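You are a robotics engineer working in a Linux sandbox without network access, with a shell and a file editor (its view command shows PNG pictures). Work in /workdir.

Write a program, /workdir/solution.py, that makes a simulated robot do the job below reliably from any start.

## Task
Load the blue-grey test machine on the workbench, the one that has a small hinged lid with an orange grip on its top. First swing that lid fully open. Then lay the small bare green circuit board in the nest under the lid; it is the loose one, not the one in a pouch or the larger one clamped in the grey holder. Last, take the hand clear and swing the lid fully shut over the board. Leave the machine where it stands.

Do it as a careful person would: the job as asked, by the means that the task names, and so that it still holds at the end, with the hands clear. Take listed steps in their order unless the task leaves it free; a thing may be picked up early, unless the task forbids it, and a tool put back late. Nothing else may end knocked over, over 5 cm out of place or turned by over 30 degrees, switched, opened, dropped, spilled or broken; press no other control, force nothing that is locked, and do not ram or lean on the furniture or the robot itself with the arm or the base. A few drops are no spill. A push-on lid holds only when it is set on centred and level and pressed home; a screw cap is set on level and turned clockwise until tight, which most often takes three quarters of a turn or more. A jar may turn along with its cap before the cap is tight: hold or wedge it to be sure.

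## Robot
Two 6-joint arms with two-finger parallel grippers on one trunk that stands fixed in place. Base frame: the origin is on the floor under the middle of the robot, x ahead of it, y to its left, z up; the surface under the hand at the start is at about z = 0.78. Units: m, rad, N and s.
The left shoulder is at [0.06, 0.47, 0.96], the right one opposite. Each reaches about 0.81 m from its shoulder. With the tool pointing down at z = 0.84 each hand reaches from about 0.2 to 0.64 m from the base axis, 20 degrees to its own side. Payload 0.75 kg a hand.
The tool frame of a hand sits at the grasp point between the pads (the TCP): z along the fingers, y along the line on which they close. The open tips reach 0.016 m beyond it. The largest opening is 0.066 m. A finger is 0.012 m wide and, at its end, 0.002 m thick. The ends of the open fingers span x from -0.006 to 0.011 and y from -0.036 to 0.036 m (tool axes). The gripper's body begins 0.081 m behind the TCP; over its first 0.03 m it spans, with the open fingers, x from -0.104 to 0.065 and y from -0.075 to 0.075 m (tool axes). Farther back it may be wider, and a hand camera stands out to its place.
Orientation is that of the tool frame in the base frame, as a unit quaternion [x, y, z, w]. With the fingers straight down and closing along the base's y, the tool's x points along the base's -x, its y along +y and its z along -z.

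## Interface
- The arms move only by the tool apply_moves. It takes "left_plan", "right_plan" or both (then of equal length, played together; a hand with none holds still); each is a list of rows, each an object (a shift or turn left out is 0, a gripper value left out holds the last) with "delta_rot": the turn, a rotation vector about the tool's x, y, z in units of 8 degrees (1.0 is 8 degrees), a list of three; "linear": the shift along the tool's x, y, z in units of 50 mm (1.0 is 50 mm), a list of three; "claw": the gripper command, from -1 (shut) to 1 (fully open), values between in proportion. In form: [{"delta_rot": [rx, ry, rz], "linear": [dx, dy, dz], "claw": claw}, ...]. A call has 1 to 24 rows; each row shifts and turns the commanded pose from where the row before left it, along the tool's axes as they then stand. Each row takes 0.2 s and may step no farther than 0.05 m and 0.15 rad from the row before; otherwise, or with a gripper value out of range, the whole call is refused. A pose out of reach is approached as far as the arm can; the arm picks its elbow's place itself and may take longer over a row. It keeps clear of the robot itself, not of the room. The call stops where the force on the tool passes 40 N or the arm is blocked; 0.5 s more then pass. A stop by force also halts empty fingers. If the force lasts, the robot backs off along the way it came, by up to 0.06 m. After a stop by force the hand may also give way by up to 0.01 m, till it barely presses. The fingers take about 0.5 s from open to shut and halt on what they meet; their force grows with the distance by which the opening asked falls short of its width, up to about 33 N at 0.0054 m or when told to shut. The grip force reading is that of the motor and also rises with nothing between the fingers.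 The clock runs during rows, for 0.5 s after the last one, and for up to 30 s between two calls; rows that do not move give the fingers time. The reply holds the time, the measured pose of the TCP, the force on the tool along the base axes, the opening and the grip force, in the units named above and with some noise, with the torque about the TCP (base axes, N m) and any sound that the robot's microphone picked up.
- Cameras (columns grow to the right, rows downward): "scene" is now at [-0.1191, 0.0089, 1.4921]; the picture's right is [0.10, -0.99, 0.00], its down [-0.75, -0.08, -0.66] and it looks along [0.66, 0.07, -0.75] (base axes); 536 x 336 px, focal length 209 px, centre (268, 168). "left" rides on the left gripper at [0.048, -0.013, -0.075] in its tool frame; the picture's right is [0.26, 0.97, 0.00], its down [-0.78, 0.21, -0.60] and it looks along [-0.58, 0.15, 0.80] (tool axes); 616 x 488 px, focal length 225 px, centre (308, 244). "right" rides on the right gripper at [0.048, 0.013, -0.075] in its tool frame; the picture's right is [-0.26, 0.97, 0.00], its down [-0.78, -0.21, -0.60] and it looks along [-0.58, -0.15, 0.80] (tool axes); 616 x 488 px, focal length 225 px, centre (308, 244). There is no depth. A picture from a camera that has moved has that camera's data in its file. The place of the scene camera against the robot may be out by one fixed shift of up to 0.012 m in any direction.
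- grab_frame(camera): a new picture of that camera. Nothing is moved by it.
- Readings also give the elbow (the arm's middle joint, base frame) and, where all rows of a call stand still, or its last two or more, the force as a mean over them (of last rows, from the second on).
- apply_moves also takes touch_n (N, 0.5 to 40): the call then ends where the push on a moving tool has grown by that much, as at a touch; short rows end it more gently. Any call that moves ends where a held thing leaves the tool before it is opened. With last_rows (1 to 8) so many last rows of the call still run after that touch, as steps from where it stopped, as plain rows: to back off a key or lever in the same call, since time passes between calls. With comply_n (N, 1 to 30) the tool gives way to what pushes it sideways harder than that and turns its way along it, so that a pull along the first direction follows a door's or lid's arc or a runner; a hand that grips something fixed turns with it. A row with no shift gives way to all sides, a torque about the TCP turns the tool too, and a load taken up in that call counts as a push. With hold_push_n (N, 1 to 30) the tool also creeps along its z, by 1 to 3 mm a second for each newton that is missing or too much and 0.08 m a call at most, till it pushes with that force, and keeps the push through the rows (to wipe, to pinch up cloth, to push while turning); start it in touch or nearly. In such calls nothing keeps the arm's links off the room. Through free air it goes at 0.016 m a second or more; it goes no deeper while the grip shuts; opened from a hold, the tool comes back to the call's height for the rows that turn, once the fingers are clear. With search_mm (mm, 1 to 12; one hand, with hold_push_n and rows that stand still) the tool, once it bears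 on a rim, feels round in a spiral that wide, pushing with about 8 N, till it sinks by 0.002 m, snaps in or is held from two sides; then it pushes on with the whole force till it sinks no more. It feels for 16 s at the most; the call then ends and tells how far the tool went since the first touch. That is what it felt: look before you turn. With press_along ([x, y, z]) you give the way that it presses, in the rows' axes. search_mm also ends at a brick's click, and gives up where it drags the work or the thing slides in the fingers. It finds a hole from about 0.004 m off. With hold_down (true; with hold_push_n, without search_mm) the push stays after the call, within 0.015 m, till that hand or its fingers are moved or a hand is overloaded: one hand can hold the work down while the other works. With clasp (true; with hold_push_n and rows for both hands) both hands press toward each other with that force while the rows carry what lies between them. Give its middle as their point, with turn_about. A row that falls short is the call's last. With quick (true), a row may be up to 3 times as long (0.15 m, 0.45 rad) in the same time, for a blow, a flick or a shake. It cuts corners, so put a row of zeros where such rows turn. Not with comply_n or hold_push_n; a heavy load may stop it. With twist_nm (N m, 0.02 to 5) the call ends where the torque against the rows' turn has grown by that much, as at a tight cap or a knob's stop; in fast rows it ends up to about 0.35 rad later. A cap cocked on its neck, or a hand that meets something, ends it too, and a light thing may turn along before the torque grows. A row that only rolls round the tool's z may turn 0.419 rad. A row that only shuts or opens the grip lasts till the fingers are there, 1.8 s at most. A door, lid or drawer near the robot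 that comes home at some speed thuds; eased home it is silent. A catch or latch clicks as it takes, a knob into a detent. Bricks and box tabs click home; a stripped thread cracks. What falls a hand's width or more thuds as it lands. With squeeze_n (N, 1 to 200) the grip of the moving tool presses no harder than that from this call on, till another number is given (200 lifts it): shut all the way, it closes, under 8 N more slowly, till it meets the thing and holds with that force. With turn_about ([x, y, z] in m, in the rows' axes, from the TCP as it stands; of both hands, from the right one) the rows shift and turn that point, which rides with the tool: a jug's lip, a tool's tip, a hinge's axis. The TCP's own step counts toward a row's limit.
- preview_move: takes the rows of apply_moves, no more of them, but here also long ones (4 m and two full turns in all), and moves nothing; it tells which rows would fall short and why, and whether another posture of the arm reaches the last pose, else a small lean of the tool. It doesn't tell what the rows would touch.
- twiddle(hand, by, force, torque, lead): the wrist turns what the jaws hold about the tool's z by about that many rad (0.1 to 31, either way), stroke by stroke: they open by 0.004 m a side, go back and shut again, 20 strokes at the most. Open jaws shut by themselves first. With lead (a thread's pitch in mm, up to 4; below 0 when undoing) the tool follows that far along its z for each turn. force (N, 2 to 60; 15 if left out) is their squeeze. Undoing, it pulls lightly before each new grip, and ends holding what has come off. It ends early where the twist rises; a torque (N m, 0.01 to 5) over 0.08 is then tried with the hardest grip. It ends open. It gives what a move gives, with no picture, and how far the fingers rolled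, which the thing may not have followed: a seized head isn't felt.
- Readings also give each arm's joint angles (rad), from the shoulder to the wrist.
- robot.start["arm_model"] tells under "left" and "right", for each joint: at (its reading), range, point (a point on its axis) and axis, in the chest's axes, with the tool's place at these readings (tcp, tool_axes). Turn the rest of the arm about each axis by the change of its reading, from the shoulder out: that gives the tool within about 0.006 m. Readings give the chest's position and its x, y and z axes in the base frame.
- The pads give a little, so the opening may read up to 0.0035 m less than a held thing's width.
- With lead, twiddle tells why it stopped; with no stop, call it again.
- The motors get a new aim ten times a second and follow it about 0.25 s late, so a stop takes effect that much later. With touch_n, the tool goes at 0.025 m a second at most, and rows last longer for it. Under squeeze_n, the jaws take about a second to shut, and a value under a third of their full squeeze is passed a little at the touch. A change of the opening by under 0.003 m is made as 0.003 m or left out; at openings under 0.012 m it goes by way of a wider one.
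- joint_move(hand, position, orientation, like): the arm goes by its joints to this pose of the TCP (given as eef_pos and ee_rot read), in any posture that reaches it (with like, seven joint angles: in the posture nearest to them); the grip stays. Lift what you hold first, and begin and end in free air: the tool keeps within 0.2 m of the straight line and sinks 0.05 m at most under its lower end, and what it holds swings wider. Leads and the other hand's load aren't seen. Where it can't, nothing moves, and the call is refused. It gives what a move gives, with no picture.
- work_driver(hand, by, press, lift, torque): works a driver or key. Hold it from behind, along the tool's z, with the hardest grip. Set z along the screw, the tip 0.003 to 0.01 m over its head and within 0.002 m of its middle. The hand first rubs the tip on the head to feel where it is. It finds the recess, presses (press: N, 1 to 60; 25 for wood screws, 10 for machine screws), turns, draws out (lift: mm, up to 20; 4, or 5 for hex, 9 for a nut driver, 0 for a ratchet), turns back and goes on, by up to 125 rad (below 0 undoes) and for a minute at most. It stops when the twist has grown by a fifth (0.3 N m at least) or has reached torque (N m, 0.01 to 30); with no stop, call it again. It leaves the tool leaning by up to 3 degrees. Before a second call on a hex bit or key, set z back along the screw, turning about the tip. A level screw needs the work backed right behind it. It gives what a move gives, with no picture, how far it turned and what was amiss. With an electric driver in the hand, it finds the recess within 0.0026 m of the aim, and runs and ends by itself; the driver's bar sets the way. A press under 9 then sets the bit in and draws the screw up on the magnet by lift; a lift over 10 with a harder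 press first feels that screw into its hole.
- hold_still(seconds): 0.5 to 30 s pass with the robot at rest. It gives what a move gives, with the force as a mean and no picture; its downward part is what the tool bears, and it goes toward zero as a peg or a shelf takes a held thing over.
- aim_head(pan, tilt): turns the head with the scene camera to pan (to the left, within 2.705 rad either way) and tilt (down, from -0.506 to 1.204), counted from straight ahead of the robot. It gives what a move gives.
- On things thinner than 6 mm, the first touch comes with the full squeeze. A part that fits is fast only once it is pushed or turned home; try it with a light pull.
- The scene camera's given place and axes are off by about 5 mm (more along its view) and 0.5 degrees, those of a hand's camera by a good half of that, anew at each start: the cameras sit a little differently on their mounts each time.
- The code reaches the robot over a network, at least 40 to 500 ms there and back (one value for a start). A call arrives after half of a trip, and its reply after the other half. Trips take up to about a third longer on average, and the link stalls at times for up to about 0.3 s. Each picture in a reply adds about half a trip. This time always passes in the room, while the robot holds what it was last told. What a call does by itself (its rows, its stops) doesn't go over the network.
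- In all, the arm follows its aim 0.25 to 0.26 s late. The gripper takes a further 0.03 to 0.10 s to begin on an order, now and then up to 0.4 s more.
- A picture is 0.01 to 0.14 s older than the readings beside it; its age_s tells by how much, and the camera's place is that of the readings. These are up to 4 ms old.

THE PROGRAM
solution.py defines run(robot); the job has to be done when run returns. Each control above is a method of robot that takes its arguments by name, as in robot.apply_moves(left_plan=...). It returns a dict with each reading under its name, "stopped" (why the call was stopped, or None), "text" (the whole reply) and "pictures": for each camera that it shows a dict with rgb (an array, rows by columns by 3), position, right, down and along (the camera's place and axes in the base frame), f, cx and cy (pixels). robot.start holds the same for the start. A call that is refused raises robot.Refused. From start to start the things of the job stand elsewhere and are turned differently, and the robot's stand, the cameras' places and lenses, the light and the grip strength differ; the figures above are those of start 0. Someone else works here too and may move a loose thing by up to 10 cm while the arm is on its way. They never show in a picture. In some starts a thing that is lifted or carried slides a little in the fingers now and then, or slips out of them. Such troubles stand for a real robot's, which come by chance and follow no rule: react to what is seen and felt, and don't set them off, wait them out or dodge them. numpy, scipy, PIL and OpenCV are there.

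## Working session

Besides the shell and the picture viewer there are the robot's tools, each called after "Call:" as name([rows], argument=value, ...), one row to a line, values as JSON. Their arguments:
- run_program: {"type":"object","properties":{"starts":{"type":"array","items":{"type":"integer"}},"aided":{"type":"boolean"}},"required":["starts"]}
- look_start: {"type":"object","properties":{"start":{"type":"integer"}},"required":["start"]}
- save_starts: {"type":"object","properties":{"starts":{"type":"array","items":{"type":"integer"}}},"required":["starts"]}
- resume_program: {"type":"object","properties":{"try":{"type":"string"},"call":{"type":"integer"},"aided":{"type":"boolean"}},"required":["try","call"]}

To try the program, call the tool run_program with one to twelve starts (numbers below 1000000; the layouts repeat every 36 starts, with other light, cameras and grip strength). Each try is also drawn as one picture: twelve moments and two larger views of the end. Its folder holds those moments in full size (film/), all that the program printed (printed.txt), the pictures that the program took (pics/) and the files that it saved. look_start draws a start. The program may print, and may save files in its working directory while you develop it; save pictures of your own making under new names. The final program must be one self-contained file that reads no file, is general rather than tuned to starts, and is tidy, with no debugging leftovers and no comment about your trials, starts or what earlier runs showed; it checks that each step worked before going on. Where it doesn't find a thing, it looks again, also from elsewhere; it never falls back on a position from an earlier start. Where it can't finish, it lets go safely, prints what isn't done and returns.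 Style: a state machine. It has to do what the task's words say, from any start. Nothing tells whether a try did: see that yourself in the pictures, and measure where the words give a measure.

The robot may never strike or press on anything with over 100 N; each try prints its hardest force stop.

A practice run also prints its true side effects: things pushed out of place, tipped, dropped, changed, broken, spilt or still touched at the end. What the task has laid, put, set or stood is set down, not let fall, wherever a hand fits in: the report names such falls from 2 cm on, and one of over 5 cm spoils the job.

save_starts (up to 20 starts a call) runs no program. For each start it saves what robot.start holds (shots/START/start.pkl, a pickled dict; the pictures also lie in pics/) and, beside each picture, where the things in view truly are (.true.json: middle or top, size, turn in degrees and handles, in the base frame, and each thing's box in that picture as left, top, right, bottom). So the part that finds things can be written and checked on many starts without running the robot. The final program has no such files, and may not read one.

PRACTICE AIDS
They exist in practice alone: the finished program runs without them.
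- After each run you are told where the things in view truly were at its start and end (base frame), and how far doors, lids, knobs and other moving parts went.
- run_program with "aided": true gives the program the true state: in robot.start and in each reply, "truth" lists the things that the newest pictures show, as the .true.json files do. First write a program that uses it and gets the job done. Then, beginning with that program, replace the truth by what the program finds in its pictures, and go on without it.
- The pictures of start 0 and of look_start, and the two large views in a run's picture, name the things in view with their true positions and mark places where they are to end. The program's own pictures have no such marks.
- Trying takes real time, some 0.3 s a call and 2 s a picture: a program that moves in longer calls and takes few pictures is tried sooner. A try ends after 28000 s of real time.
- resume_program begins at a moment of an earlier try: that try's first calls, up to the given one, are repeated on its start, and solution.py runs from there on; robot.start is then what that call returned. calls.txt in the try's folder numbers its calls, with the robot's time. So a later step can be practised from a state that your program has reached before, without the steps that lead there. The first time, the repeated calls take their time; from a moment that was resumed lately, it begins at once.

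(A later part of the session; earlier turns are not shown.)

```bash
cd /workdir; sed -n 1,520p dev/core.py
```

```text
"""Load the test machine: open its lid, lay the loose green board in the nest, shut the lid.

The arms' readings are off by millimetres and degrees, so every close step is steered by sight:
the outlines of the machine, the board and the fingers are fitted to the hand cameras' pictures,
and each fit corrects that arm's idea of where its fingertips truly are.
"""
import itertools
from collections import Counter, namedtuple
from contextlib import suppress
from enum import Enum, auto

import cv2
import numpy as np
from numpy.linalg import inv, norm
from scipy.spatial import ConvexHull
from scipy.spatial.transform import Rotation

MM = 1e-3
DEG = np.pi / 180
BENCH_Z = 0.78
RANDOM = np.random.default_rng(0)


# ---------------------------------------------------------------------------- rigid motions

def pose(position=(0, 0, 0), rotation=np.eye(3)):
    matrix = np.eye(4)
    matrix[:3, :3], matrix[:3, 3] = rotation, position
    return matrix


def twist(six):
    """The pose made of a shift and a rotation vector."""
    return pose(six[:3], Rotation.from_rotvec(six[3:6]).as_matrix())


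def untwist(matrix):
    return np.r_[matrix[:3, 3], Rotation.from_matrix(matrix[:3, :3]).as_rotvec()]


def flat(x, y, z, yaw=0.0):
    return twist([x, y, z, 0, 0, yaw])


def raised(matrix, height):
    return pose((0, 0, height)) @ matrix


def apply(matrix, points):
    return np.asarray(points) @ matrix[:3, :3].T + matrix[:3, 3]


def yaw_of(matrix):
    return np.arctan2(matrix[1, 0], matrix[0, 0])


def heading_of(hand):
    return np.arctan2(-hand[1, 0], -hand[0, 0])


def half_turn(angle):
    """The angle brought within a quarter turn of zero by half turns."""
    return (angle + np.pi / 2) % np.pi - np.pi / 2


def gap(goal, now):
    """Shift and rotation vector from one pose to another, in the outer frame's axes."""
    turn = Rotation.from_matrix(goal[:3, :3] @ now[:3, :3].T).as_rotvec()
    return np.r_[goal[:3, 3] - now[:3, 3], turn]


def nudged(matrix, six):
    return pose(matrix[:3, 3] + six[:3], Rotation.from_rotvec(six[3:]).as_matrix() @ matrix[:3, :3])


def hand_pose(point, heading, pitch):
    """Fingertips at a point, closing level, leaning from straight down toward a heading."""
    return pose(point, Rotation.from_euler("ZY", [heading, np.pi - pitch]).as_matrix())


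def backed(hand, distance):
    return hand @ pose((0, 0, -distance))


def spread(*deviations):
    """The covariance of independent errors."""
    return np.diag(np.square(deviations))


def slopes(function, count):
    """Value and numerical derivative of a function at zero."""
    value = function(np.zeros(count))
    return value, np.column_stack([(function(1e-5 * e) - value) / 1e-5 for e in np.eye(count)])


# ---------------------------------------------------------------------------- shapes

class Solid:
    """A convex part with a shade, given by its corners in millimetres."""

    def __init__(self, shade, corners):
        self.shade = shade
        self.corners = np.array(corners, float) * MM
        hull = ConvexHull(self.corners)
        self.faces = hull.equations
        self.planes = np.unique(hull.equations.round(7), axis=0)
        self.edges = np.array([(i, j, *np.delete(hull.simplices[i], k))
                               for i, row in enumerate(hull.neighbors)
                               for k, j in enumerate(row) if i < j])

    def outline(self, eye, spacing):
        """Points on the silhouette seen from the eye, and its direction at each."""
        facing = self.faces[:, :3] @ eye + self.faces[:, 3] > 0
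        rim = self.edges[facing[self.edges[:, 0]] != facing[self.edges[:, 1]]]
        rows = [np.zeros((0, 6))]
        for a, b in zip(self.corners[rim[:, 2]], self.corners[rim[:, 3]]):
            count = int(norm(b - a) / spacing + 0.7)
            rows += [np.r_[a + (b - a) * (i + 0.5) / count, b - a] for i in range(count)]
        return np.hsplit(np.vstack(rows), 2)

    def depths(self, place, rays):
        """How far along each camera ray the part, at this place in the camera's frame, is hit."""
        rise = rays @ place[:3, :3] @ self.planes[:, :3].T
        height = self.planes[:, :3] @ inv(place)[:3, 3] + self.planes[:, 3]
        reach = -height / np.where(np.abs(rise) < 1e-12, 1e-12, rise)
        enter = np.where(rise < 0, reach, 0).max(1)
        leave = np.where(rise >= 0, reach, np.inf).min(1)
        return np.where(enter < leave, enter, np.inf)

    def frame(self):
        """Points along the part's edges."""
        a, b = self.corners[self.edges[:, 2]], self.corners[self.edges[:, 3]]
        return np.vstack([a + (b - a) * t for t in np.linspace(0, 1, 12)])

    def distance(self, points):
        """About how far outside the part the nearest of the points lies."""
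        return (points @ self.planes[:, :3].T + self.planes[:, 3]).max(1).min()


def box(shade, xs, ys, zs, radius=0.0):
    low, high = np.array([xs, ys, zs], float).T
    signs = np.array(list(itertools.product((0, 1), repeat=3)))
    round_off = signs[1:] / norm(signs[1:], axis=1)[:, None] * radius
    corners = [np.where(s, high - radius, low + radius) + round_off * (2 * s - 1) for s in signs]
    return Solid(shade, np.unique(np.vstack(corners), axis=0))


def cylinder(shade, x, y, radius, zs):
    return Solid(shade, [(x + radius * np.cos(a), y + radius * np.sin(a), z)
                         for z in zs for a in np.arange(20) * np.pi / 10])


# The machine's frame: on the bench under its middle, x toward its display, y toward its nest.
MACHINE = [
    box("blue", (-75, 75), (-95, 95), (0.5, 34), 3.5),
    box("light", (41, 75), (-95, 95), (25, 76), 4),
    box("black", (40.8, 42), (-81.7, 1.7), (43, 67.5)),
    box("dark", (-58, 11.4), (28.5, 75.8), (30, 40.8), 2),
    *[box("dark", (15, 23), ys, (33, 63.8)) for ys in ((23.5, 28.7), (76.5, 81.3))],
    cylinder("dark", 0, -22, 11.3, (33, 49.5)),
    cylinder("other", 0, -72, 7, (33, 58)),
    *[cylinder("ring", -52, y, 8.7, (33, 37.8)) for y in (-18, -58)],
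    *[cylinder("black", -52, y, 6.5, (37, 38)) for y in (-18, -58)],
]
DECK_Z = 34 * MM
DECK_HALF = np.array([75, 95]) * MM
NEST = pose(np.array([-22, 52, 37]) * MM)
NEST_HALF = np.array([32, 22]) * MM
HINGE = np.array([19, 52, 60]) * MM

# The lid's frame: on the hinge, with the machine's axes while the lid is shut.
LID = [
    box("orange", (-81.2, -73.2), (-14.8, 14.8), (2.9, 16.2), 1.5),
    box("clear", (-80, 0), (-22, 22), (-1.5, 1.5)),
    box("dark", (-79.7, -76.4), (-19.8, 19.8), (-16.7, -1.9)),
    box("white", (-64.5, -18), (-16, 16), (-17.4, -12), 1),
]
LID_OPEN = 95 * DEG
GRIP_WIDTH = 30 * MM
GRIP_POINT = np.array([-79.5, 0, 12.5]) * MM
GRIP_SHIFT = np.array([0, 0, 2.5]) * MM     # keeps the fingers off the plate when the lid stands open

# The board's frame: under its middle, x along its length.
BOARD = [box("green", (-21, 21), (-11, 11), (1.2, 1.6))]
BOARD_SIZE = np.array([42, 22]) * MM

# Face up, the board lies flat. Face down, it leans on its capacitor, uphill along its x or its y.
LEANS = {None: pose(), 0: twist([0, 0, 5.5 * MM, 0, -15 * DEG, 0]),
         1: twist([0, 0, 5.5 * MM, 30 * DEG, 0, 0])}

# The hand's frame: between the ends of the fingers, with the tool's axes.
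TIP = pose(np.array([3.6, 0, 16.9]) * MM)
TIP_HALF_WIDTH = 5.2 * MM
FINGER_EDGES = np.array([[(-5.2, 0.2, 0), (-24.8, 5.4, -56.9)],
                         [(-5.2, 0.2, 0), (5.2, 0.2, 0)],
                         [(5.2, 0.2, 0), (10.9, 15.2, -30.9)]]) * MM
FINGER_BULK = np.array([(-7, -2, 2), (7, -2, 2), (-7, 3, 2), (7, 3, 2), (13, 17, -31), (13, 0, -31),
                        (24, 38, -52), (24, 1, -52), (-28, 3, -57), (-28, 38, -57),
                        (-34, 3, -82), (-34, 42, -82), (24, 42, -82), (24, 3, -82)])
FINGERS = {side: Solid("finger", FINGER_BULK * (1, side, 1)) for side in (1, -1)}
GRIPPER_BODY = box("finger", (-108, 62), (-75, 75), (-130, -98))
FULL_OPENING = 0.066

# How the tones (brightness, blue against red, green) fall from a shade to the one behind it.
CONTRAST = {
    ("blue", "bench"): (0, 1, 0), ("light", "bench"): (0, 1.3, 0),
    ("black", "light"): (-0.5, 0, 0), ("black", "ring"): (-0.5, 0, 0),
    ("dark", "blue"): (-0.6, -0.8, 0), ("dark", "light"): (-0.7, 0, 0),
    ("dark", "bench"): (-0.5, 0.5, 0), ("dark", "clear"): (-0.5, 0, 0),
    ("white", "dark"): (0.5, 0, 0),
    **{("orange", behind): (0, -0.6, 0)
       for behind in ("blue", "bench", "clear", "light", "dark", "white")},
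    ("green", "bench"): (0, 0.3, 1.7),
}


def lid_pose(angle):
    return twist([*HINGE, 0, angle, 0])


def clearance(hand, opening, lid_angle):
    """The room between the machine and a hand in its frame, the very fingertips left out."""
    points = np.vstack([solid.frame() + (0, side * opening / 2, 0) for side, solid in FINGERS.items()]
                       + [GRIPPER_BODY.frame()])
    points = apply(hand, points[points[:, 2] < -10 * MM])
    on_lid = apply(inv(lid_pose(lid_angle)), points)
    return min([solid.distance(points) for solid in MACHINE] + [solid.distance(on_lid) for solid in LID])


# ---------------------------------------------------------------------------- pictures

def tones(rgb):
    red, green, blue = np.moveaxis(rgb, -1, 0) + 12
    return np.stack([np.log((red + green + blue) / 3), np.log(blue / red),
                     np.log(green * green / (red * blue)) / 2], -1)


def sample(image, pixels):
    pixels = pixels.astype(np.float32)
    return cv2.remap(image, pixels[..., 0], pixels[..., 1], cv2.INTER_LINEAR,
                     borderMode=cv2.BORDER_REPLICATE)


class Picture:
    """A camera's picture, with the camera's pose and the fingers that stand in its view."""

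    def __init__(self, data):
        self.rgb = cv2.GaussianBlur(data["rgb"].astype(np.float32), (0, 0), 0.7)
        self.focal = data["f"]
        self.centre = np.array([data["cx"], data["cy"]]) - 0.5
        self.size = np.array(self.rgb.shape[1::-1])
        axes = np.column_stack([data["right"], data["down"], data["along"]])
        self.camera = pose(data["position"], Rotation.from_matrix(axes).as_matrix())
        self.fingers = []

    def project(self, points):
        return self.centre + self.focal * points[..., :2] / np.maximum(points[..., 2:], 1e-3)

    def rays(self, pixels):
        return np.column_stack([(pixels - self.centre) / self.focal, np.ones(len(pixels))])

    def contains(self, pixels):
        return ((pixels > 4) & (pixels < self.size - 5)).all(-1)

    def find_edges(self, pixels, normals, contrast, reach, floor=0.0):
        """Where along each normal the expected step in tone lies, and how strong it is.

        Steps between shades that are darker than the floor count for little.
        """
        steps = np.arange(-reach - 2.5, reach + 2.51, 0.5)
        line = pixels[:, None] + steps[:, None] * normals[:, None]
        across = (normals[:, ::-1] * (1, -1))[:, None]
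        profile = sum(sample(self.rgb, line + k * across) for k in (-1, 0, 1)) / 3
        level = (tones(np.hypot(profile, floor)) * contrast[:, None]).sum(-1)
        fall, offsets = (level[:, :-6] - level[:, 6:])[:, 2:-2], steps[5:-5]
        best = (fall * np.exp(-0.5 * (offsets / (1.2 * reach)) ** 2)).argmax(1)
        rows = np.arange(len(best))
        window = profile[rows[:, None], best[:, None] + np.arange(11)]
        change = window[:, :2].mean(1) - window[:, -2:].mean(1)
        slope = np.maximum((-np.diff(window, axis=1) * change[:, None]).sum(-1), 0) ** 2 + 1e-9
        offset = offsets[best] + slope @ (np.arange(10) / 2 - 2.25) / slope.sum(1)
        peaked = (best > 0) & (best < len(offsets) - 1)
        return pixels + offset[:, None] * normals, fall[rows, best] * peaked

    def plan_view(self, xs, ys, height):
        """Tones over a level grid, and where on it the picture shows more than the fingers."""
        grid = np.stack([*np.meshgrid(xs, ys), np.full((len(ys), len(xs)), height)], -1)
        points = apply(inv(self.camera), grid)
        pixels = self.project(points)
        free = np.ones(self.rgb.shape[:2], np.float32)
        for solid, place in self.fingers:
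            corners = self.project(apply(place, solid.corners)).clip(-5000, 5000)
            cv2.fillConvexPoly(free, cv2.convexHull(corners.astype(np.int32)), 0)
        shown = (points[..., 2] > 0.02) & self.contains(pixels) & (sample(free, pixels) > 0.5)
        return tones(sample(self.rgb, pixels)), shown


class Outline:
    """The points of a thing's outline that a picture should show."""

    def __init__(self, picture, fixed, hinged, place, angle, spacing):
        parts = [(s, place) for s in fixed] + [(s, place @ lid_pose(angle)) for s in hinged]
        rows = []
        for index, (solid, where) in enumerate(parts):
            points, directions = solid.outline(inv(where)[:3, 3], spacing)
            seen = apply(where, points)
            normals = np.cross(seen, directions @ where[:3, :3].T)
            normals *= -np.sign(normals @ apply(where, solid.corners.mean(0)))[:, None]
            normals = normals[:, :2] / (norm(normals[:, :2], axis=1)[:, None] + 1e-15)
            keep = (seen[:, 2] > 0.02) & picture.contains(picture.project(seen))
            rows.append(np.column_stack([np.full(len(points), index), points, seen, normals])[keep])
        owner, points, seen, normals = np.hsplit(np.vstack(rows), (1, 4, 7))
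        owner, pixels = owner[:, 0].astype(int), picture.project(seen)
        parts += picture.fingers

        def depths(offset):
            rays = picture.rays(pixels + offset * normals)
            return np.array([solid.depths(where, rays) for solid, where in parts]
                            + [np.full(len(rays), 99.0)])

        shades = [solid.shade for solid, _ in parts] + ["bench"]
        beside, behind = depths(0.3), depths(2.0).argmin(0)
        contrast = np.array([CONTRAST.get((shades[a], shades[b]), (0, 0, 0))
                             for a, b in zip(owner, behind)], float).reshape(-1, 3)
        keep = (contrast.any(1) & (depths(-0.5).argmin(0) == owner)
                & (beside.argmin(0) == behind) & (beside.min(0) > 0.99 * seen[:, 2]))
        self.points, self.pixels, self.normals = points[keep], pixels[keep], normals[keep]
        self.contrast, self.owner = contrast[keep], owner[keep]
        self.hinged = self.owner >= len(fixed)

    def placed(self, angle):
        return np.where(self.hinged[:, None], apply(lid_pose(angle), self.points), self.points)

    def match(self, image, pixels, width):
        """How well each point, put at these pixels, lies on a step of the right kind."""
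        step = width * self.normals
        fall = sample(image, pixels - step) - sample(image, pixels + step)
        return (fall * self.contrast).sum(-1).clip(-0.2, 0.5)


class Fit:
    """A thing's pose in a camera's frame, from a guess with a covariance in the thing's frame."""

    def __init__(self, picture, fixed, guess, doubt, hinged=(), angle=0.0, angle_doubt=1e-3):
        self.picture, self.fixed, self.hinged = picture, fixed, hinged
        self.guess, self.place, self.angle = guess, guess, angle
        self.doubt = self.left_doubt = doubt
        self.spacing = 3 * MM if hinged else 1.2 * MM
        self.share, self.count, self.misfit = 0.0, 0, np.inf
        self.search()
        self.refine(angle, angle_doubt)

    def outline(self, spacing):
        return Outline(self.picture, self.fixed, self.hinged, self.place, self.angle, spacing)

    def search(self):
        """Try random poses, ever closer round the best so far."""
        for width, scale in ((6, 1.2), (4, 0.6), (3, 0.3), (2, 0.12)):
            outline = self.outline(1.7 * self.spacing)
            if len(outline.points) < 10:
                return
            points = outline.placed(self.angle)
            width = min(width, self.picture.focal * 40 * MM / norm(self.place[:3, 3]) / 6 + 0.5)
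            moves = RANDOM.normal(size=(2500, 6)) @ np.linalg.cholesky(self.doubt).T * scale
            moves[0] = 0
            moved = points @ Rotation.from_rotvec(moves[:, 3:]).as_matrix().transpose(0, 2, 1)
            pixels = self.picture.project(apply(self.place, moved + moves[:, None, :3]))
            image = tones(cv2.GaussianBlur(self.picture.rgb, (0, 0), 0.5 * width))
            score = (outline.match(image, pixels, width) * self.picture.contains(pixels)).mean(1)
            self.place = self.place @ twist(moves[score.argmax()])

    def refine(self, angle, angle_doubt):
        """Pull the outline onto the nearest edges by robust least squares."""
        prior = np.diag([0.0] * 6 + [angle_doubt ** -2])
        prior[:6, :6] = inv(self.doubt)
        for reach in (7, 4.5, 3, 2.5):
            outline = self.outline(self.spacing)
            self.count = len(outline.points)
            if self.count < 10:
                self.share = 0.0
                return
            edges, strength = self.picture.find_edges(outline.pixels, outline.normals,
                                                      outline.contrast, reach)

            def misses(x):
                points = apply(self.place @ twist(x), outline.placed(self.angle + x[6]))
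                return ((self.picture.project(points) - edges) * outline.normals).sum(1)

            for _ in range(4):
                miss, jacobian = slopes(misses, 7)
                weight = (strength > 0.12) * np.minimum(strength / 0.4, 1)
                weight /= (1 + (miss / max(0.6, reach / 4)) ** 2) ** 1.5
                strayed = np.r_[untwist(inv(self.guess) @ self.place), self.angle - angle]
                information = jacobian.T @ (weight[:, None] * jacobian) + prior
                step = -np.linalg.solve(information, jacobian.T @ (weight * miss) + prior @ strayed)
                self.place, self.angle = self.place @ twist(step), self.angle + step[6]
            self.left_doubt = inv(information)[:6, :6]
            miss = np.where(strength > 0.12, np.abs(miss), np.inf)
            self.share, self.misfit = np.mean(miss < 1.2), np.minimum(miss, 1.2).mean()


def likeliest_lid_angle(picture, place):
    """The angle at which the lid's outline best matches the picture."""
    image = tones(picture.rgb)
    angles = np.linspace(0, LID_OPEN, 39)
    scores = []
    for angle in angles:
        outline = Outline(picture, MACHINE, LID, place, angle, 3 * MM)
        lid = outline.hinged
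        scores.append(outline.match(image, outline.pixels[None], 2.0)[0, lid].sum() / (lid.sum() + 10)
                      if lid.any() else 0.0)
    return angles[np.argmax(scores)]


def fit_mount(picture, opening, mount):
    """How far the camera sits from its given mount, by the open fingers' edges; None if unclear."""
    doubt = np.array([2, 2, 3, 3, 3, 3]) * 1e-3
    along = [np.linspace(*span) for span in ((0.04, 0.9, 16), (0.2, 0.8, 5), (0.08, 0.9, 14))]
    finger = np.array([(a + (b - a) * t, a + (b - a) * (t + 0.01), (0, 2 * MM, -14 * MM))
                       for (a, b), shares in zip(FINGER_EDGES, along) for t in shares])
    finger += (0, opening / 2, 0)
    points, ahead, inside = np.vstack([finger, finger * (1, -1, 1)]).swapaxes(0, 1)
    shift = np.zeros(6)

    def seen(places, change=0.0):
        return picture.project(apply(inv(mount @ twist(shift + change)), places))

    for reach in (22, 16, 10, 6, 4, 3):
        pixels = seen(points)
        normals = (seen(ahead) - pixels)[:, ::-1] * (1, -1)
        normals *= (np.sign(((pixels - seen(inside)) * normals).sum(1)) / norm(normals, axis=1))[:, None]
        edges, strength = picture.find_edges(pixels, normals, np.tile((-1, 0, 0), (len(pixels), 1)),
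                                             reach, floor=0.45 * np.median(picture.rgb))
        good = (strength > 0.25) & picture.contains(pixels)
        for _ in range(4):
            miss, jacobian = slopes(lambda x: ((seen(points, x) - edges) * normals).sum(1), 6)
            weight = good / (max(0.4, reach / 5) ** 2 + miss ** 2)
            shift -= np.linalg.solve(jacobian.T @ (weight[:, None] * jacobian) + np.diag(doubt ** -2),
                                     jacobian.T @ (weight * miss) + shift / doubt ** 2)
    return shift if np.mean(good & (np.abs(miss) < 0.7)) > 0.5 else None


# ---------------------------------------------------------------------------- searching

# How far a thing may be from its supposed pose, in its own axes.
MACHINE_DOUBT = spread(0.5 * MM, 0.5 * MM, 0.5 * MM, 0.2 * DEG, 0.2 * DEG, 0.2 * DEG)
ON_BENCH_DOUBT = spread(5 * MM, 5 * MM, 0.3 * MM, 0.2 * DEG, 0.2 * DEG, 8 * DEG)
ON_MACHINE_DOUBT = spread(5 * MM, 5 * MM, 2 * MM, 4 * DEG, 4 * DEG, 8 * DEG)
LEANING_DOUBT = spread(4 * MM, 4 * MM, 1.5 * MM, 1.5 * DEG, 1.5 * DEG, 8 * DEG)
IN_HAND_DOUBT = spread(3 * MM, 0.7 * MM, 0.7 * MM, 1 * DEG, 2 * DEG, 1.5 * DEG)
SWING_DOUBT = spread(3 * MM, 3 * MM, 3 * MM, 1 * DEG, 1 * DEG, 1 * DEG)


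def rectangles(fields, shown, xs, ys, size, band, yaws, count):
    """Places (score, x, y, yaw) where all fields are higher in a rectangle than on its four sides."""
    cell = xs[1] - xs[0]
    half = int((np.hypot(*size) / 2 + band) / cell) + 1
    x, y = np.meshgrid(*[np.arange(-half, half + 1) * cell] * 2)
    layers = (np.dstack([np.ones(shown.shape), *fields]) * shown[..., None]).astype(np.float32)

    def mean_over(patch):
        sums = cv2.filter2D(layers, -1, patch / patch.sum(), borderType=cv2.BORDER_CONSTANT)
        return np.where(sums[..., :1] > 0.3, sums[..., 1:] / np.maximum(sums[..., :1], 0.3), np.nan)

    scores = []
    for yaw in yaws:
        u, v = x * np.cos(yaw) + y * np.sin(yaw), y * np.cos(yaw) - x * np.sin(yaw)
        inside = (np.abs(u) < size[0] / 2) & (np.abs(v) < size[1] / 2)
        sides = []
        for out, across, length, width in ((u, v, *size), (-u, v, *size),
                                           (v, u, *size[::-1]), (-v, u, *size[::-1])):
            beyond = out - length / 2
            outer = (beyond > 0) & (beyond < band) & (np.abs(across) < width / 2)
            sides.append(mean_over(inside & (beyond > -band)) - mean_over(outer))
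        sides = np.nan_to_num(sides)
        scores.append((sides.min(0) + sides.mean(0)).min(-1) / 2)
    best, turn = np.max(scores, 0), np.argmax(scores, 0)
    found = []
    for _ in range(count):
        row, column = np.unravel_index(best.argmax(), best.shape)
        found.append((best[row, column], xs[column], ys[row], yaws[turn[row, column]]))
        best[np.hypot(xs - xs[column], (ys - ys[row])[:, None]) < 0.8 * max(size)] = -np.inf
    return found


def find_machine(picture):
    """The machine's pose from one whole picture, or None."""
    xs, ys = np.arange(0.1, 0.9, 0.005), np.arange(-0.7, 0.7, 0.005)
    plan, shown = picture.plan_view(xs, ys, BENCH_Z + DECK_Z / 2)
    doubt = spread(12 * MM, 8 * MM, 3 * MM, 0.4 * DEG, 0.4 * DEG, 4 * DEG)
    fits = []
    for _, x, y, yaw in rectangles([plan[..., 1]], shown, xs, ys, (0.15, 0.2), 0.03,
                                   np.arange(-60, 61, 10) * DEG, 3):
        fit = Fit(picture, MACHINE, inv(picture.camera) @ flat(x, y, BENCH_Z, yaw), doubt, LID)
        if fit.count > 100 and fit.share > 0.5:
            fits.append(fit)
    if not fits:
        return None
    place = picture.camera @ max(fits, key=lambda fit: fit.share).place
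    return flat(*place[:2, 3], BENCH_Z, yaw_of(place))


def near_label(picture, board):
    """Whether the yellow label of a pouch shows right by this board."""
    steps = np.arange(-0.06, 0.061, 0.003)
    plan, shown = picture.plan_view(board[0, 3] + steps, board[1, 3] + steps, board[2, 3])
    plan -= np.median(plan[shown], 0)
    yellow = cv2.blur(np.minimum(plan[..., 2], -plan[..., 1]) * shown, (4, 4))
    return yellow[np.hypot(steps, steps[:, None]) < 0.045].max() > 0.12


def find_boards(picture, xs, ys, height):
    """Green patches of the board's size lying at this height: (score, pose), best first."""
    plan, shown = picture.plan_view(xs, ys, height)
    fields = [plan[..., 2], plan[..., 2] + 0.7 * plan[..., 1]]
    found = rectangles(fields, shown, xs, ys, BOARD_SIZE, 0.007, np.arange(-90, 90, 12) * DEG, 6)
    return [(score, flat(x, y, height, yaw)) for score, x, y, yaw in found if score > 0.025]


def plain_green(picture, board):
```

```bash
cd /workdir; sed -n 520,860p dev/core.py
```

```text
def plain_green(picture, board):
    """Whether a board shows its plain underside rather than the metal can in its middle."""
    grid = np.mgrid[-18:18:25j, -9:9:13j, 2:3][..., 0].T * MM
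    green = tones(sample(picture.rgb, picture.project(apply(inv(picture.camera) @ board, grid))))[..., 2]
    return np.percentile(green[3:-3, 5:-5], 15) > 0.55 * np.percentile(green, 70)


def likeliest_lean(picture, board):
    """The level pose and the lean that best fit a face-down board."""
    def misfit(option):
        guess = inv(picture.camera) @ option[0] @ LEANS[option[1]]
        return Fit(picture, BOARD, guess, LEANING_DOUBT).misfit

    return min(itertools.product((board, board @ flat(0, 0, 0, np.pi)), (0, 1)), key=misfit)


# ---------------------------------------------------------------------------- arms

REACH = 0.587
HAND_LENGTH = 0.216
TRAVEL_Z = BENCH_Z + 0.17

# How far an aim must lie ahead of a joint for it to move down or up against friction and weight.
LEADS = np.array([(-3, -24, -6, 0, -6, -5), (2.5, 13, 4, 7, 4, 2)]) * 1e-3

# A reading's error is made of offsets at the joints, in the base's axes and in the hand's axes.
ERROR_DOUBT = np.r_[np.array([15, 15, 20, 45, 45, 60]) * 1e-3,
                    [10 * MM] * 2, 4 * MM, [0.6 * DEG] * 2, 1.2 * DEG, [1.5 * MM] * 3, [0.5 * DEG] * 3]
ERROR_DRIFT = np.r_[np.array([3, 3, 3, 8, 8, 8]) * 1e-3,
                    [1.5 * MM] * 3, [0.3 * DEG] * 3, [0.5 * MM] * 3, [0.2 * DEG] * 3]


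class Trouble(Exception):
    """A step that did not go as planned."""


class Arm:
    """An arm with its hand camera. Poses are those of the fingertips, as they are thought to be."""

    def __init__(self, robot, side):
        self.robot, self.side = robot, side
        start = robot.start
        model = start["arm_model"][side]
        chest = pose(start["chest position"], np.transpose(start["chest axes"]))
        real = norm(model["axis"], axis=1) > 0.5
        self.axes = np.array(model["axis"])[real] @ chest[:3, :3].T
        self.axes /= norm(self.axes, axis=1)[:, None]
        self.points = apply(chest, np.array(model["point"])[real])
        self.shoulder = self.points[1]
        self.side_sign = np.sign(self.shoulder[1])
        self.easy_heading = -self.side_sign * 50 * DEG
        self.joints = self.first_joints = np.array(model["at"])[real]
        turn = Rotation.from_matrix(np.transpose(model["tool_axes"])).as_matrix()
        self.first_hand = chest @ pose(model["tcp"], turn) @ TIP
        self.error, self.doubt = np.zeros(18), np.diag(ERROR_DOUBT ** 2)
        self.oriented = False
        self.leads, self.rising = LEADS.copy(), np.zeros(6, int)
        self.note(start)
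        self.command = self.read
        picture = Picture(start["pictures"][side])
        self.mount = self.given_mount = inv(self.read) @ picture.camera
        self.mount_shifts = []
        self.check_mount(picture)

    def forget(self):
        """Drop what has been learnt about the error of the readings."""
        self.error, self.doubt = np.zeros(18), np.diag(ERROR_DOUBT ** 2)
        self.oriented = False

    def note(self, reply):
        turn = Rotation.from_quat(reply[f"{self.side}_ee_rot"]).as_matrix()
        self.read = pose(reply[f"{self.side}_eef_pos"], turn) @ TIP
        self.opening = reply[f"{self.side}_grip_width"]
        self.joints = self.solve(self.read, self.joints, np.zeros(18))

    def forward(self, joints, error):
        """The hand's pose, and how it changes with the joints and the other parts of the error."""
        moved, lines = np.eye(4), []
        turns = Rotation.from_rotvec(self.axes * (joints - self.first_joints)[:, None]).as_matrix()
        for axis, point, turn in zip(self.axes, self.points, turns):
            lines.append((moved[:3, :3] @ axis, apply(moved, point)))
            moved = moved @ pose(point - turn @ point, turn)
        hand = moved @ self.first_hand
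        axes, points = np.swapaxes(lines, 0, 1)
        jacobian = np.hstack([np.vstack([np.cross(axes, hand[:3, 3] - points).T, axes.T]),
                              np.eye(6), np.kron(np.eye(2), hand[:3, :3])])
        return nudged(hand, jacobian @ error), jacobian

    def solve(self, goal, joints, error):
        for _ in range(40):
            hand, jacobian = self.forward(joints, error)
            miss, jacobian = gap(goal, hand), jacobian[:, :6]
            if np.abs(miss).max() < 2e-5:
                return joints
            step = np.linalg.solve(jacobian.T @ jacobian + 1e-6 * np.eye(6), jacobian.T @ miss)
            joints = joints + step * min(1, 0.2 / np.abs(step).max())
        raise Trouble(f"the {self.side} arm can't reach the pose")

    @property
    def hand(self):
        return self.forward(self.joints, self.error)[0]

    def reaches(self, hand, spare=0.0):
        wrist = backed(hand, HAND_LENGTH)[:3, 3] - (self.hand - self.read)[:3, 3]
        return 0.22 < norm(wrist - self.shoulder) < REACH - spare

    def drawn_in(self, hand):
        """The pose, shifted level toward the shoulder as far as needed to reach it."""
        inward = (self.shoulder - backed(hand, HAND_LENGTH)[:3, 3]) * (1, 1, 0)
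        for share in np.arange(0, 0.6, 0.01):
            if self.reaches(pose(share * inward) @ hand):
                return pose(share * inward) @ hand
        raise Trouble(f"the place is out of the {self.side} arm's reach")

    def handy(self, heading):
        """Of a heading and its opposite, the one that suits the wrist."""
        return self.easy_heading + half_turn(heading - self.easy_heading)

    def rows_to(self, hand):
        rows = []
        while True:
            way = untwist(TIP @ inv(self.command) @ hand @ inv(TIP))
            share = 1 / max(1, norm(way[:3]) / 0.048, norm(way[3:]) / 0.145)
            rows.append({"linear": list(way[:3] * share / 0.05),
                         "delta_rot": list(way[3:] * share / (8 * DEG))})
            self.command = self.command @ inv(TIP) @ twist(way * share) @ TIP
            if share == 1:
                return rows

    def send(self, rows, **options):
        for first in range(0, len(rows), 24):
            reply = self.robot.apply_moves(**{f"{self.side}_plan": rows[first:first + 24]}, **options)
            self.note(reply)
            if reply["stopped"]:
                self.command = self.read
                raise Trouble(f"the {self.side} arm was stopped: {reply['stopped']}")

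    def push(self, *goals, step=0.01):
        """Aim along straight lines through the goals; gives the joints' lag at the end."""
        hand, joints, path = self.hand, self.joints, []
        for goal in goals:
            way = gap(goal, hand)
            count = int(max(norm(way[:3]), norm(way[3:]) / 5) / step) + 1
            for index in range(1, count + 1):
                joints = self.solve(nudged(hand, way * index / count), joints, self.error)
                path.append(joints)
            hand = goal
        rows, last = [], self.joints
        for joints in path:
            moving = np.abs(joints - last) > 0.7e-3
            self.rising = np.where(moving, joints > last, self.rising)
            last = np.where(moving, joints, last)
            rows += self.rows_to(self.forward(joints + self.leads[self.rising, range(6)], np.zeros(18))[0])
        self.doubt += np.diag(ERROR_DRIFT ** 2) * (0.05 + norm(joints - self.joints))
        self.send(rows)
        return joints - self.joints

    def move(self, *goals, step=0.025, within=None):
        """Move through free air, learning the joints' friction, and settle on the last goal."""
        for _ in range(3):
            lag = self.push(*goals, step=step)
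            self.leads[self.rising, range(6)] += 0.6 * lag.clip(-0.008, 0.008)
            goals = goals[-1:]
            if within is None or norm(gap(goals[0], self.hand)[:3]) < within:
                return

    def travel(self, goal, within=None):
        """Move to a goal, above everything on the bench unless it is close by."""
        if norm(gap(goal, self.hand)[:2]) > 0.06:
            self.move(*[self.drawn_in(raised(hand, max(TRAVEL_Z - hand[2, 3], 0)))
                        for hand in (self.hand, goal)], goal, step=0.035, within=within)
        else:
            self.move(goal, within=within)

    def set_down(self, goal, beyond=12 * MM):
        """Lower the hand to a pose and on, till a surface stops it; gives the height left."""
        for depth in np.arange(1.5 * MM, beyond + 3 * MM, 3 * MM):
            before = self.hand[2, 3]
            self.push(raised(goal, -depth), step=0.006)
            height = self.hand[2, 3] - goal[2, 3]
            if height + depth > (2 if before - self.hand[2, 3] < 1 * MM else 7) * MM:
                self.ease()
                return height
        raise Trouble("no surface was felt")

    def ease(self):
        """Stop pressing: aim where the hand is, midway between the joints' leads."""
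        self.send(self.rows_to(self.forward(self.joints + self.leads.mean(0), np.zeros(18))[0]))

    def open(self, opening):
        if abs(opening - self.opening) > 2 * MM:
            self.send([{"claw": min(2 * opening / FULL_OPENING - 1, 1)}] * 2, squeeze_n=200)

    def shut(self, squeeze):
        self.send([{"claw": -1}] * 3, squeeze_n=squeeze)

    def park(self):
        rest = hand_pose((self.shoulder[0] + 0.21, 0.7 * self.shoulder[1], TRAVEL_Z + 0.05), 0, 0)
        if norm(gap(rest, self.hand)[:3]) > 0.03:
            self.travel(rest)
        self.open(FULL_OPENING)

    def check_mount(self, picture):
        """Place the camera on the hand by the median of the first pictures of the open fingers."""
        if len(self.mount_shifts) < 5 and self.opening > FULL_OPENING - MM:
            shift = fit_mount(picture, self.opening, self.given_mount)
            if shift is not None:
                self.mount_shifts.append(shift)
                self.mount = self.given_mount @ twist(np.median(self.mount_shifts, 0))

    def look(self):
        picture = Picture(self.robot.grab_frame(camera=self.side)["pictures"][self.side])
        self.read = picture.camera @ inv(self.given_mount)
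        self.joints = self.solve(self.read, self.joints, np.zeros(18))
        self.check_mount(picture)
        picture.camera = self.hand @ self.mount
        picture.fingers = [(solid, inv(self.mount) @ pose((0, side * self.opening / 2, 0)))
                           for side, solid in FINGERS.items()]
        return picture

    def sight(self, picture, place, doubt, parts, least_share=0.55, **lid):
        """Fit a thing near its supposed place. A good fit corrects the arm and gives the place."""
        hand, jacobian = self.forward(self.joints, self.error)
        _, effect = slopes(lambda x: untwist(inv(place) @ hand @ inv(nudged(hand, x)) @ place), 6)
        effect = effect @ jacobian
        doubt = effect @ self.doubt @ effect.T + doubt
        fit = Fit(picture, parts, inv(picture.camera) @ place, doubt, **lid)
        if fit.count < (80 if lid else 35) or fit.share < least_share:
            return None, fit
        gain = self.doubt @ effect.T @ inv(doubt)
        self.error = self.error + gain @ untwist(inv(fit.guess) @ fit.place)
        self.doubt = self.doubt - gain @ (doubt - fit.left_doubt) @ gain.T
        picture.camera = self.hand @ self.mount
        return picture.camera @ fit.place, fit


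# ---------------------------------------------------------------------------- the job

LID_PITCH = 25 * DEG
CARRY_HEIGHT = 22 * MM
FRONT_X = -0.125
TURNING_PLACE = (-0.15, 0.16)
TURNING_HEADING = -100 * DEG
TURNING_PITCHES = (-38, 56)
MOST_VISITS = 16

# A way to take the board; a direct one also serves to lay it in the nest, or to turn it face up.
Grasp = namedtuple("Grasp", "arm hand width direct")


class State(Enum):
    FIND_MACHINE = auto()
    OPEN_LID = auto()
    FIND_BOARD = auto()
    PICK_BOARD = auto()
    PASS_BOARD = auto()
    TURN_BOARD = auto()
    LAY_BOARD = auto()
    CHECK_NEST = auto()
    SHUT_LID = auto()
    DONE = auto()


STEPS = {State.OPEN_LID: "open the lid", State.FIND_BOARD: "lay the board in the nest",
         State.SHUT_LID: "shut the lid"}


class MachineLost(Trouble):
    """The machine is not seen where it was."""


class Job:
    """The state machine. Each state's method does one step, checks it and gives the next state."""

    def __init__(self, robot):
        self.robot = robot
        self.arms = [Arm(robot, side) for side in ("left", "right")]
        self.arm = None             # the arm at work
        self.loader = None          # the arm that works the lid and the nest
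        self.machine = None
        self.lid_angle = 0.0
        self.board = None           # where the board is thought to lie, as a level pose
        self.lean = None            # how it leans from that pose, if it lies face down
        self.handled = False        # whether it has been in a hand, and so may have fallen
        self.held = None            # its pose in the hand, while it is held
        self.held_width = 0.0
        self.misses = 0             # picks that failed where it lies now
        self.pouches = []
        self.visits = Counter()
        self.undone = list(STEPS)   # the first state of each step that is still to do

    def run(self):
        state = State.FIND_MACHINE
        while state is not State.DONE and self.visits[state] < MOST_VISITS:
            self.visits[state] += 1
            try:
                state = getattr(self, state.name.lower())()
            except (Trouble, self.robot.Refused) as trouble:
                print(f"{state.name}: {trouble}")
                self.let_go()
                state = State.FIND_MACHINE if isinstance(trouble, MachineLost) else self.undone[0]
        self.let_go()
        for arm in self.arms:
            with suppress(Trouble, self.robot.Refused):
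                arm.park()
        print("Not done: " + "; ".join(map(STEPS.get, self.undone)) + "." if self.undone else "Done.")

    def step_done(self):
        del self.undone[0]
        return self.undone[0] if self.undone else State.DONE

    # ------------------------------------------------------------------------ states

    def find_machine(self):
        self.arm = self.machine = None
        for arm in self.arms:
            arm.forget()
            with suppress(Trouble, self.robot.Refused):
                arm.park()
        for pan, tilt in ((0, 0.85), (0.45, 0.9), (-0.45, 0.9), (0, 1.15)):
            self.robot.aim_head(pan=pan, tilt=tilt)
            self.machine = find_machine(self.overview())
            if self.machine is not None:
                nest_side = apply(self.machine, (0, DECK_HALF[1], 0))
                self.loader = self.nearest_arms(nest_side)[0]
                return self.undone[0]
        raise MachineLost("the machine is not to be seen")

    def open_lid(self):
        self.use(self.loader)
        self.watch_machine()
        if self.lid_angle < LID_OPEN - 2.5 * DEG:
            self.swing_lid(LID_OPEN, min(0.5 + self.visits[State.OPEN_LID], 6) * DEG)
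        if self.lid_angle < LID_OPEN - 2.5 * DEG:
            raise Trouble("the lid is not fully open")
        return self.step_done()

    def find_board(self):
        self.lean = None
        for point in self.places_to_look():
            arm = self.use(self.nearest_arms(point)[0])
```

```bash
cd /workdir; sed -n 860,1200p dev/core.py
```

```text
            arm = self.use(self.nearest_arms(point)[0])
            arm.travel(arm.drawn_in(hand_pose((*point, TRAVEL_Z), 0, 0)))
            arm.open(FULL_OPENING)
            picture = arm.look()
            self.sight_machine(picture)
            board = self.sight_board(picture, point, 0.16)
            if board is not None:
                unmoved = self.board is not None and norm(gap(board, self.board)[:2]) < 15 * MM
                self.board, self.misses = board, self.misses + 1 if unmoved else 0
                return self.step_done() if self.in_nest(board) else State.PICK_BOARD
        self.pouches.clear()
        raise Trouble("the board is not to be seen")

    def pick_board(self):
        grasps = self.grasps(self.board)
        if not grasps:
            raise Trouble("no hand can get at the board")
        arm, hand, width, direct = grasps[self.misses // 2 % len(grasps)]
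        self.use(arm)
        for distance, opening in ((0.08, FULL_OPENING), (0.018, width + 16 * MM)):
            arm.open(opening)
            arm.travel(arm.drawn_in(backed(hand, distance)), within=3 * MM)
            hand = nudged(hand, self.follow_board())
        arm.move(backed(hand, 0.012), within=1.5 * MM)
        if arm.set_down(hand) > (5 + self.misses) * MM:
            raise Trouble("something is under the fingers")
        arm.shut(14)
        self.held, self.held_width, self.handled = inv(hand) @ self.board, width, True
        if not self.holds_board():
            raise Trouble("the fingers missed the board")
        self.carry(raised(hand, CARRY_HEIGHT), within=4 * MM)
        if not direct:
            return State.PASS_BOARD
        return State.LAY_BOARD if self.lean is None else State.TURN_BOARD

    def pass_board(self):
        """Set the board down before the machine, where the loader can take it directly."""
        x, best_y, yaw = FRONT_X, NEST[1, 3], 0.0
        if self.lean is not None:
            x, best_y, yaw = *TURNING_PLACE, TURNING_HEADING - self.lean * 90 * DEG
        for y in sorted(np.arange(-0.15, 0.25, 0.01), key=lambda y: abs(y - best_y)):
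            place = self.machine @ flat(x, y, 0, yaw)
            if (self.arm.reaches(self.hand_for(place), spare=0.025)
                    and any(grasp.direct for grasp in self.grasps(place))):
                self.carry_over(place)
                self.put_board(place)
                return State.PICK_BOARD if self.lean is None else State.FIND_BOARD
        raise Trouble("there is no place to pass the board on")

    def turn_board(self):
        """Tip the face-down board over its low edge, so far that it sinks face up when let go."""
        hand = self.arm.hand
        tipped = hand_pose(hand[:3, 3] + (0, 0, 0.01), heading_of(hand), TURNING_PITCHES[1] * DEG)
        self.carry(tipped)
        self.sight_machine(self.arm.look())
        low_edge = apply(tipped @ self.held @ LEANS[self.lean], BOARD[0].corners)[:, 2].min()
        self.carry(raised(tipped, BENCH_Z + 2 * MM - low_edge), within=1.5 * MM)
        self.release_board(self.board)
        return State.FIND_BOARD

    def lay_board(self):
        arm, nest = self.arm, self.machine @ NEST
        self.carry_over(nest)
        picture = arm.look()
        self.sight_machine(picture)
        fit = Fit(picture, BOARD, inv(arm.mount) @ self.held, IN_HAND_DOUBT)
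        if fit.share > 0.5:
            self.held = self.held @ pose(((inv(fit.guess) @ fit.place)[0, 3], 0, 0))
        self.put_board(nest)
        return State.CHECK_NEST

    def check_nest(self):
        self.use(self.loader)
        board = self.sight_board(self.watch_machine(), self.board[:2, 3], 0.05)
        if board is None:
            raise Trouble("the board is not seen in the nest")
        self.board = board
        return self.step_done() if self.in_nest(board) else State.PICK_BOARD

    def shut_lid(self):
        self.use(self.loader)
        self.watch_machine()
        if self.lid_angle > 1.5 * DEG:
            self.swing_lid(0.0, -min(2 + 2 * self.visits[State.SHUT_LID], 11) * DEG)
        if self.lid_angle > 1.5 * DEG:
            raise Trouble("the lid is not fully shut")
        return self.step_done()

    # ------------------------------------------------------------------------ seeing

    def overview(self):
        return Picture(self.robot.grab_frame(camera="scene")["pictures"]["scene"])

    def watch_machine(self):
        """Look at the whole machine, the loader also at the lid's angle; gives the picture."""
        arm = self.arm
        point = apply(self.machine, (-0.055, arm.side_sign * NEST[1, 3], 0.145))
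        arm.travel(arm.drawn_in(hand_pose(point, yaw_of(self.machine), 15 * DEG)))
        arm.open(FULL_OPENING)
        picture = arm.look()
        place, fit = self.sight_machine(picture)
        if arm is self.loader:
            self.lid_angle = likeliest_lid_angle(picture, fit.place)
            place, fit = self.sight_machine(picture)
            self.lid_angle = fit.angle
        if place is None:
            raise MachineLost("the machine is not where it was")
        arm.oriented = True
        return picture

    def sight_machine(self, picture):
        return self.arm.sight(picture, self.machine, MACHINE_DOUBT, MACHINE,
                              hinged=LID, angle=self.lid_angle, angle_doubt=3 * DEG)

    def places_to_look(self):
        """Where the board last was, what the head's camera suggests, then all round the machine."""
        if self.board is not None:
            yield self.board[:2, 3]
        for arm in self.arms:
            arm.park()
        picture = self.overview()
        found = find_boards(picture, np.arange(0.15, 0.62, 0.002), np.arange(-0.55, 0.45, 0.002), BENCH_Z)
        found.sort(key=lambda item: 0.1 * norm(gap(item[1], self.machine)[:2]) - item[0])
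        yield from [place[:2, 3] for _, place in found if not self.pouched(picture, place)][:2]
        for y, x in itertools.product((-0.22, 0, -0.42, 0.22), (-0.12, 0.04)):
            yield apply(self.machine, (x, y, 0))[:2]

    def pouched(self, picture, board):
        """Whether this board lies in a pouch, by this picture or an earlier one."""
        if not self.over_machine(board) and near_label(picture, board):
            self.pouches.append(board)
        return any(norm(gap(board, pouch)[:2]) < 0.025 for pouch in self.pouches)

    def sight_board(self, picture, near, radius):
        """The loose board's level pose, if it shows within a radius of a point; notes its lean."""
        steps = np.arange(-radius - 0.03, radius + 0.03, max(1.5 * MM, radius / 100))
        found = [(score, place) for height in (0, NEST[2, 3])
                 for score, place in find_boards(picture, near[0] + steps, near[1] + steps, BENCH_Z + height)
                 if self.over_machine(place) == (height > 0)]
        for _, place in sorted(found, key=lambda item: -item[0])[:4]:
            lean = None
            if self.handled and plain_green(picture, place):
                place, lean = likeliest_lean(picture, place)
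            board = None if self.pouched(picture, place) else self.fit_board(picture, place, lean)
            if board is not None and not self.pouched(picture, board):
                self.lean = lean
                return board
        return None

    def fit_board(self, picture, place, lean):
        """The level pose of the board that lies about here with this lean, or None."""
        doubt = ON_BENCH_DOUBT if lean is None else LEANING_DOUBT
        doubt = ON_MACHINE_DOUBT if self.over_machine(place) else doubt
        board, _ = self.arm.sight(picture, place @ LEANS[lean], doubt, BOARD, least_share=0.65)
        if board is None:
            return None
        board = board @ inv(LEANS[lean])
        return flat(*board[:2, 3], place[2, 3], yaw_of(board))

    def follow_board(self):
        """Look at the board again; gives the small shift and turn since it was last seen."""
        picture = self.arm.look()
        self.sight_machine(picture)
        before, lean = self.board, self.lean
        if lean is None:
            board = self.sight_board(picture, before[:2, 3], 0.05)
        else:
            board = self.fit_board(picture, before, lean)
        if board is None or self.lean != lean:
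            raise Trouble("the board is not where it was")
        self.board = board
        shift, turn = gap(board, before)[:3], half_turn(yaw_of(board) - yaw_of(before))
        if norm(shift) > 15 * MM or abs(turn) > 20 * DEG:
            raise Trouble("the board has moved")
        return np.r_[shift, 0, 0, turn]

    def over_machine(self, place):
        return (np.abs(apply(inv(self.machine), place[:3, 3])[:2]) < DECK_HALF).all()

    def in_nest(self, board):
        corners = apply(inv(self.machine @ NEST) @ board, BOARD[0].corners)
        return self.lean is None and (np.abs(corners[:, :2]) < NEST_HALF + 1 * MM).all()

    # ------------------------------------------------------------------------ handling

    def nearest_arms(self, point):
        return sorted(self.arms, key=lambda arm: norm(arm.shoulder[:2] - point[:2]))

    def use(self, arm):
        """Work with this arm from now on, the other one out of the way."""
        if self.arm not in (None, arm):
            self.arm.park()
        self.arm = arm
        if not arm.oriented:
            self.watch_machine()
        return arm

    def lid_hold(self, angle):
        """The hand's pose on the lid's grip, leaning as little as the arm's reach allows."""
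        point = apply(self.machine @ lid_pose(angle), GRIP_POINT + GRIP_SHIFT * angle / LID_OPEN)
        for pitch in LID_PITCH + np.arange(0, 30, 0.5) * DEG:
            hand = backed(hand_pose(point, yaw_of(self.machine), pitch), -3 * MM)
            if self.loader.reaches(hand) and self.loader.reaches(backed(hand, 0.03)):
                return hand
        raise Trouble("the lid is out of reach")

    def pinch_lid(self, squeeze):
        """Take the lid's grip by its ends, farther out if the fingers meet the plate."""
        arm, hold = self.arm, self.lid_hold(self.lid_angle)
        arm.move(backed(hold, 0.03))
        self.sight_machine(arm.look())
        for outward in (0, 3 * MM):
            hold = pose(outward * (self.machine @ lid_pose(self.lid_angle))[:3, 2]) @ hold
            arm.open(FULL_OPENING)
            arm.move(backed(hold, 0.012), within=3 * MM)
            arm.move(hold, step=0.006)
            arm.shut(squeeze)
            if abs(arm.opening - GRIP_WIDTH) < 4 * MM:
                return
        raise Trouble("the lid's grip is not between the fingers")

    def follow_arc(self, goal):
        angles = np.linspace(self.lid_angle, goal, int(abs(goal - self.lid_angle) / (4 * DEG)) + 2)
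        self.arm.push(*map(self.lid_hold, angles[1:]))
        self.lid_angle = np.clip(goal, 0, LID_OPEN)

    def swing_lid(self, goal, beyond):
        """Swing the lid to a stop, aiming a little beyond it, let go and see how far it went."""
        arm, caught = self.arm, self.lid_angle < 10 * DEG < goal
        self.pinch_lid(30 if caught else 12)
        if caught:
            self.follow_arc(27 * DEG)
            arm.shut(12)
        lag = 0.0
        if abs(goal - self.lid_angle) > 12 * DEG:
            # The grip creeps between the fingers, so the last of the way is measured by sight.
            self.follow_arc(goal - np.sign(beyond) * 8 * DEG)
            picture = arm.look()
            fit = Fit(picture, MACHINE, inv(picture.camera) @ self.machine, SWING_DOUBT,
                      LID, self.lid_angle, 5 * DEG)
            lag = np.clip(self.lid_angle - fit.angle, -8 * DEG, 8 * DEG) if fit.share > 0.55 else 0.0
        self.follow_arc(goal + lag + beyond)
        arm.open(FULL_OPENING)
        arm.move(backed(arm.hand, 0.03))
        self.watch_machine()

    def approaches(self, board):
        """The arms, headings, pitches and widths with which the board might be taken."""
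        yaw, loader = yaw_of(board), self.loader
        if self.lean is not None:
            uphill, width = yaw + self.lean * 90 * DEG, BOARD_SIZE[1 - self.lean]
            if np.cos(uphill - yaw_of(self.machine) - TURNING_HEADING) > np.cos(15 * DEG):
                yield loader, uphill, TURNING_PITCHES[:1], width, True
            yield loader, half_turn(uphill), (0, 12, 24), width, False
            return
        if abs(half_turn(yaw - yaw_of(self.machine))) < 30 * DEG:
            yield loader, loader.handy(yaw), (22, 28), BOARD_SIZE[1], True
        for arm, turn in itertools.product(self.nearest_arms(board[:2, 3]), (0, 1)):
            yield arm, arm.handy(yaw + turn * 90 * DEG), (0, 12, 24), BOARD_SIZE[1 - turn], False

    def grasps(self, board):
        """The ways to take the board that are in reach and clear of the machine, the best first."""
        found = []
        for arm, heading, pitches, width, direct in self.approaches(board):
            for pitch in np.multiply(pitches, DEG):
                hand = raised(hand_pose(board[:3, 3], heading, pitch), TIP_HALF_WIDTH * abs(np.sin(pitch)))
                if arm.reaches(hand) and arm.reaches(backed(hand, 0.03)):
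                    room = clearance(inv(self.machine) @ hand, width + 16 * MM, self.lid_angle)
                    found.append((min(room, 0), Grasp(arm, hand, width, direct)))
                    if room > 0:
                        break
        return [grasp for room, grasp in sorted(found, key=lambda item: -item[0]) if room > -6 * MM]

    def holds_board(self):
        return self.held is not None and abs(self.arm.opening - self.held_width) < 4 * MM

    def hand_for(self, board):
        """The hand's pose that puts the held board at this place, if face up either way round."""
        turns = (0, np.pi) if self.lean is None else (0,)
        options = [board @ flat(0, 0, 0, turn) @ inv(self.held) for turn in turns]
        return min(options, key=lambda hand: abs(heading_of(hand) - self.arm.easy_heading))

    def carry(self, *hands, within=None):
        try:
            self.arm.move(*hands, step=0.02, within=within)
        finally:
            self.board = self.arm.hand @ self.held
        if not self.holds_board():
            raise Trouble("the board has slipped out of the fingers")

    def carry_over(self, place):
        """Carry the board low, by way of the machine's front, to just over a place."""
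        def in_front(hand):
            beyond = max((inv(self.machine) @ hand)[0, 3] - FRONT_X, 0)
            return pose(-beyond * self.machine[:3, 0]) @ hand

        start, goal = self.arm.hand, raised(self.hand_for(place), CARRY_HEIGHT)
        if not (self.over_machine(start) and self.over_machine(goal)):
            front = in_front(goal)
            low = raised(front, min(start[2, 3] - goal[2, 3], 0))
            half_way = np.r_[gap(low, in_front(start))[:3], 0, 0, heading_of(low) - heading_of(start)] / 2
            self.carry(in_front(start), nudged(in_front(start), half_way), low)
            self.carry(front, within=4 * MM)
        self.carry(goal)

    def put_board(self, place):
        """Set the held board down at a place and take the fingers off it."""
        arm, goal = self.arm, self.hand_for(place)
        self.carry(raised(goal, 12 * MM), within=1.5 * MM)
        arm.set_down(goal)
        if not self.holds_board():
            raise Trouble("the board has slipped out of the fingers")
        self.release_board(place)

    def release_board(self, place):
        self.arm.open(self.held_width + 10 * MM)
        self.board, self.held, self.misses = place, None, 0
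        self.arm.move(raised(backed(self.arm.hand, 0.015), 0.02), step=0.012)

    def let_go(self):
        """Set down what the working hand holds, and draw the hand back."""
        arm = self.arm
        if arm is None:
            return
        with suppress(Trouble, self.robot.Refused):
            if self.holds_board():
                arm.set_down(arm.hand, beyond=0.08)
        self.held = None
        with suppress(Trouble, self.robot.Refused):
            arm.open(min(max(arm.opening + 10 * MM, 30 * MM), FULL_OPENING))
            if arm.hand[2, 3] < BENCH_Z + 0.14:
                arm.move(arm.drawn_in(backed(arm.hand, 0.04)))


def run(robot):
    Job(robot).run()
```

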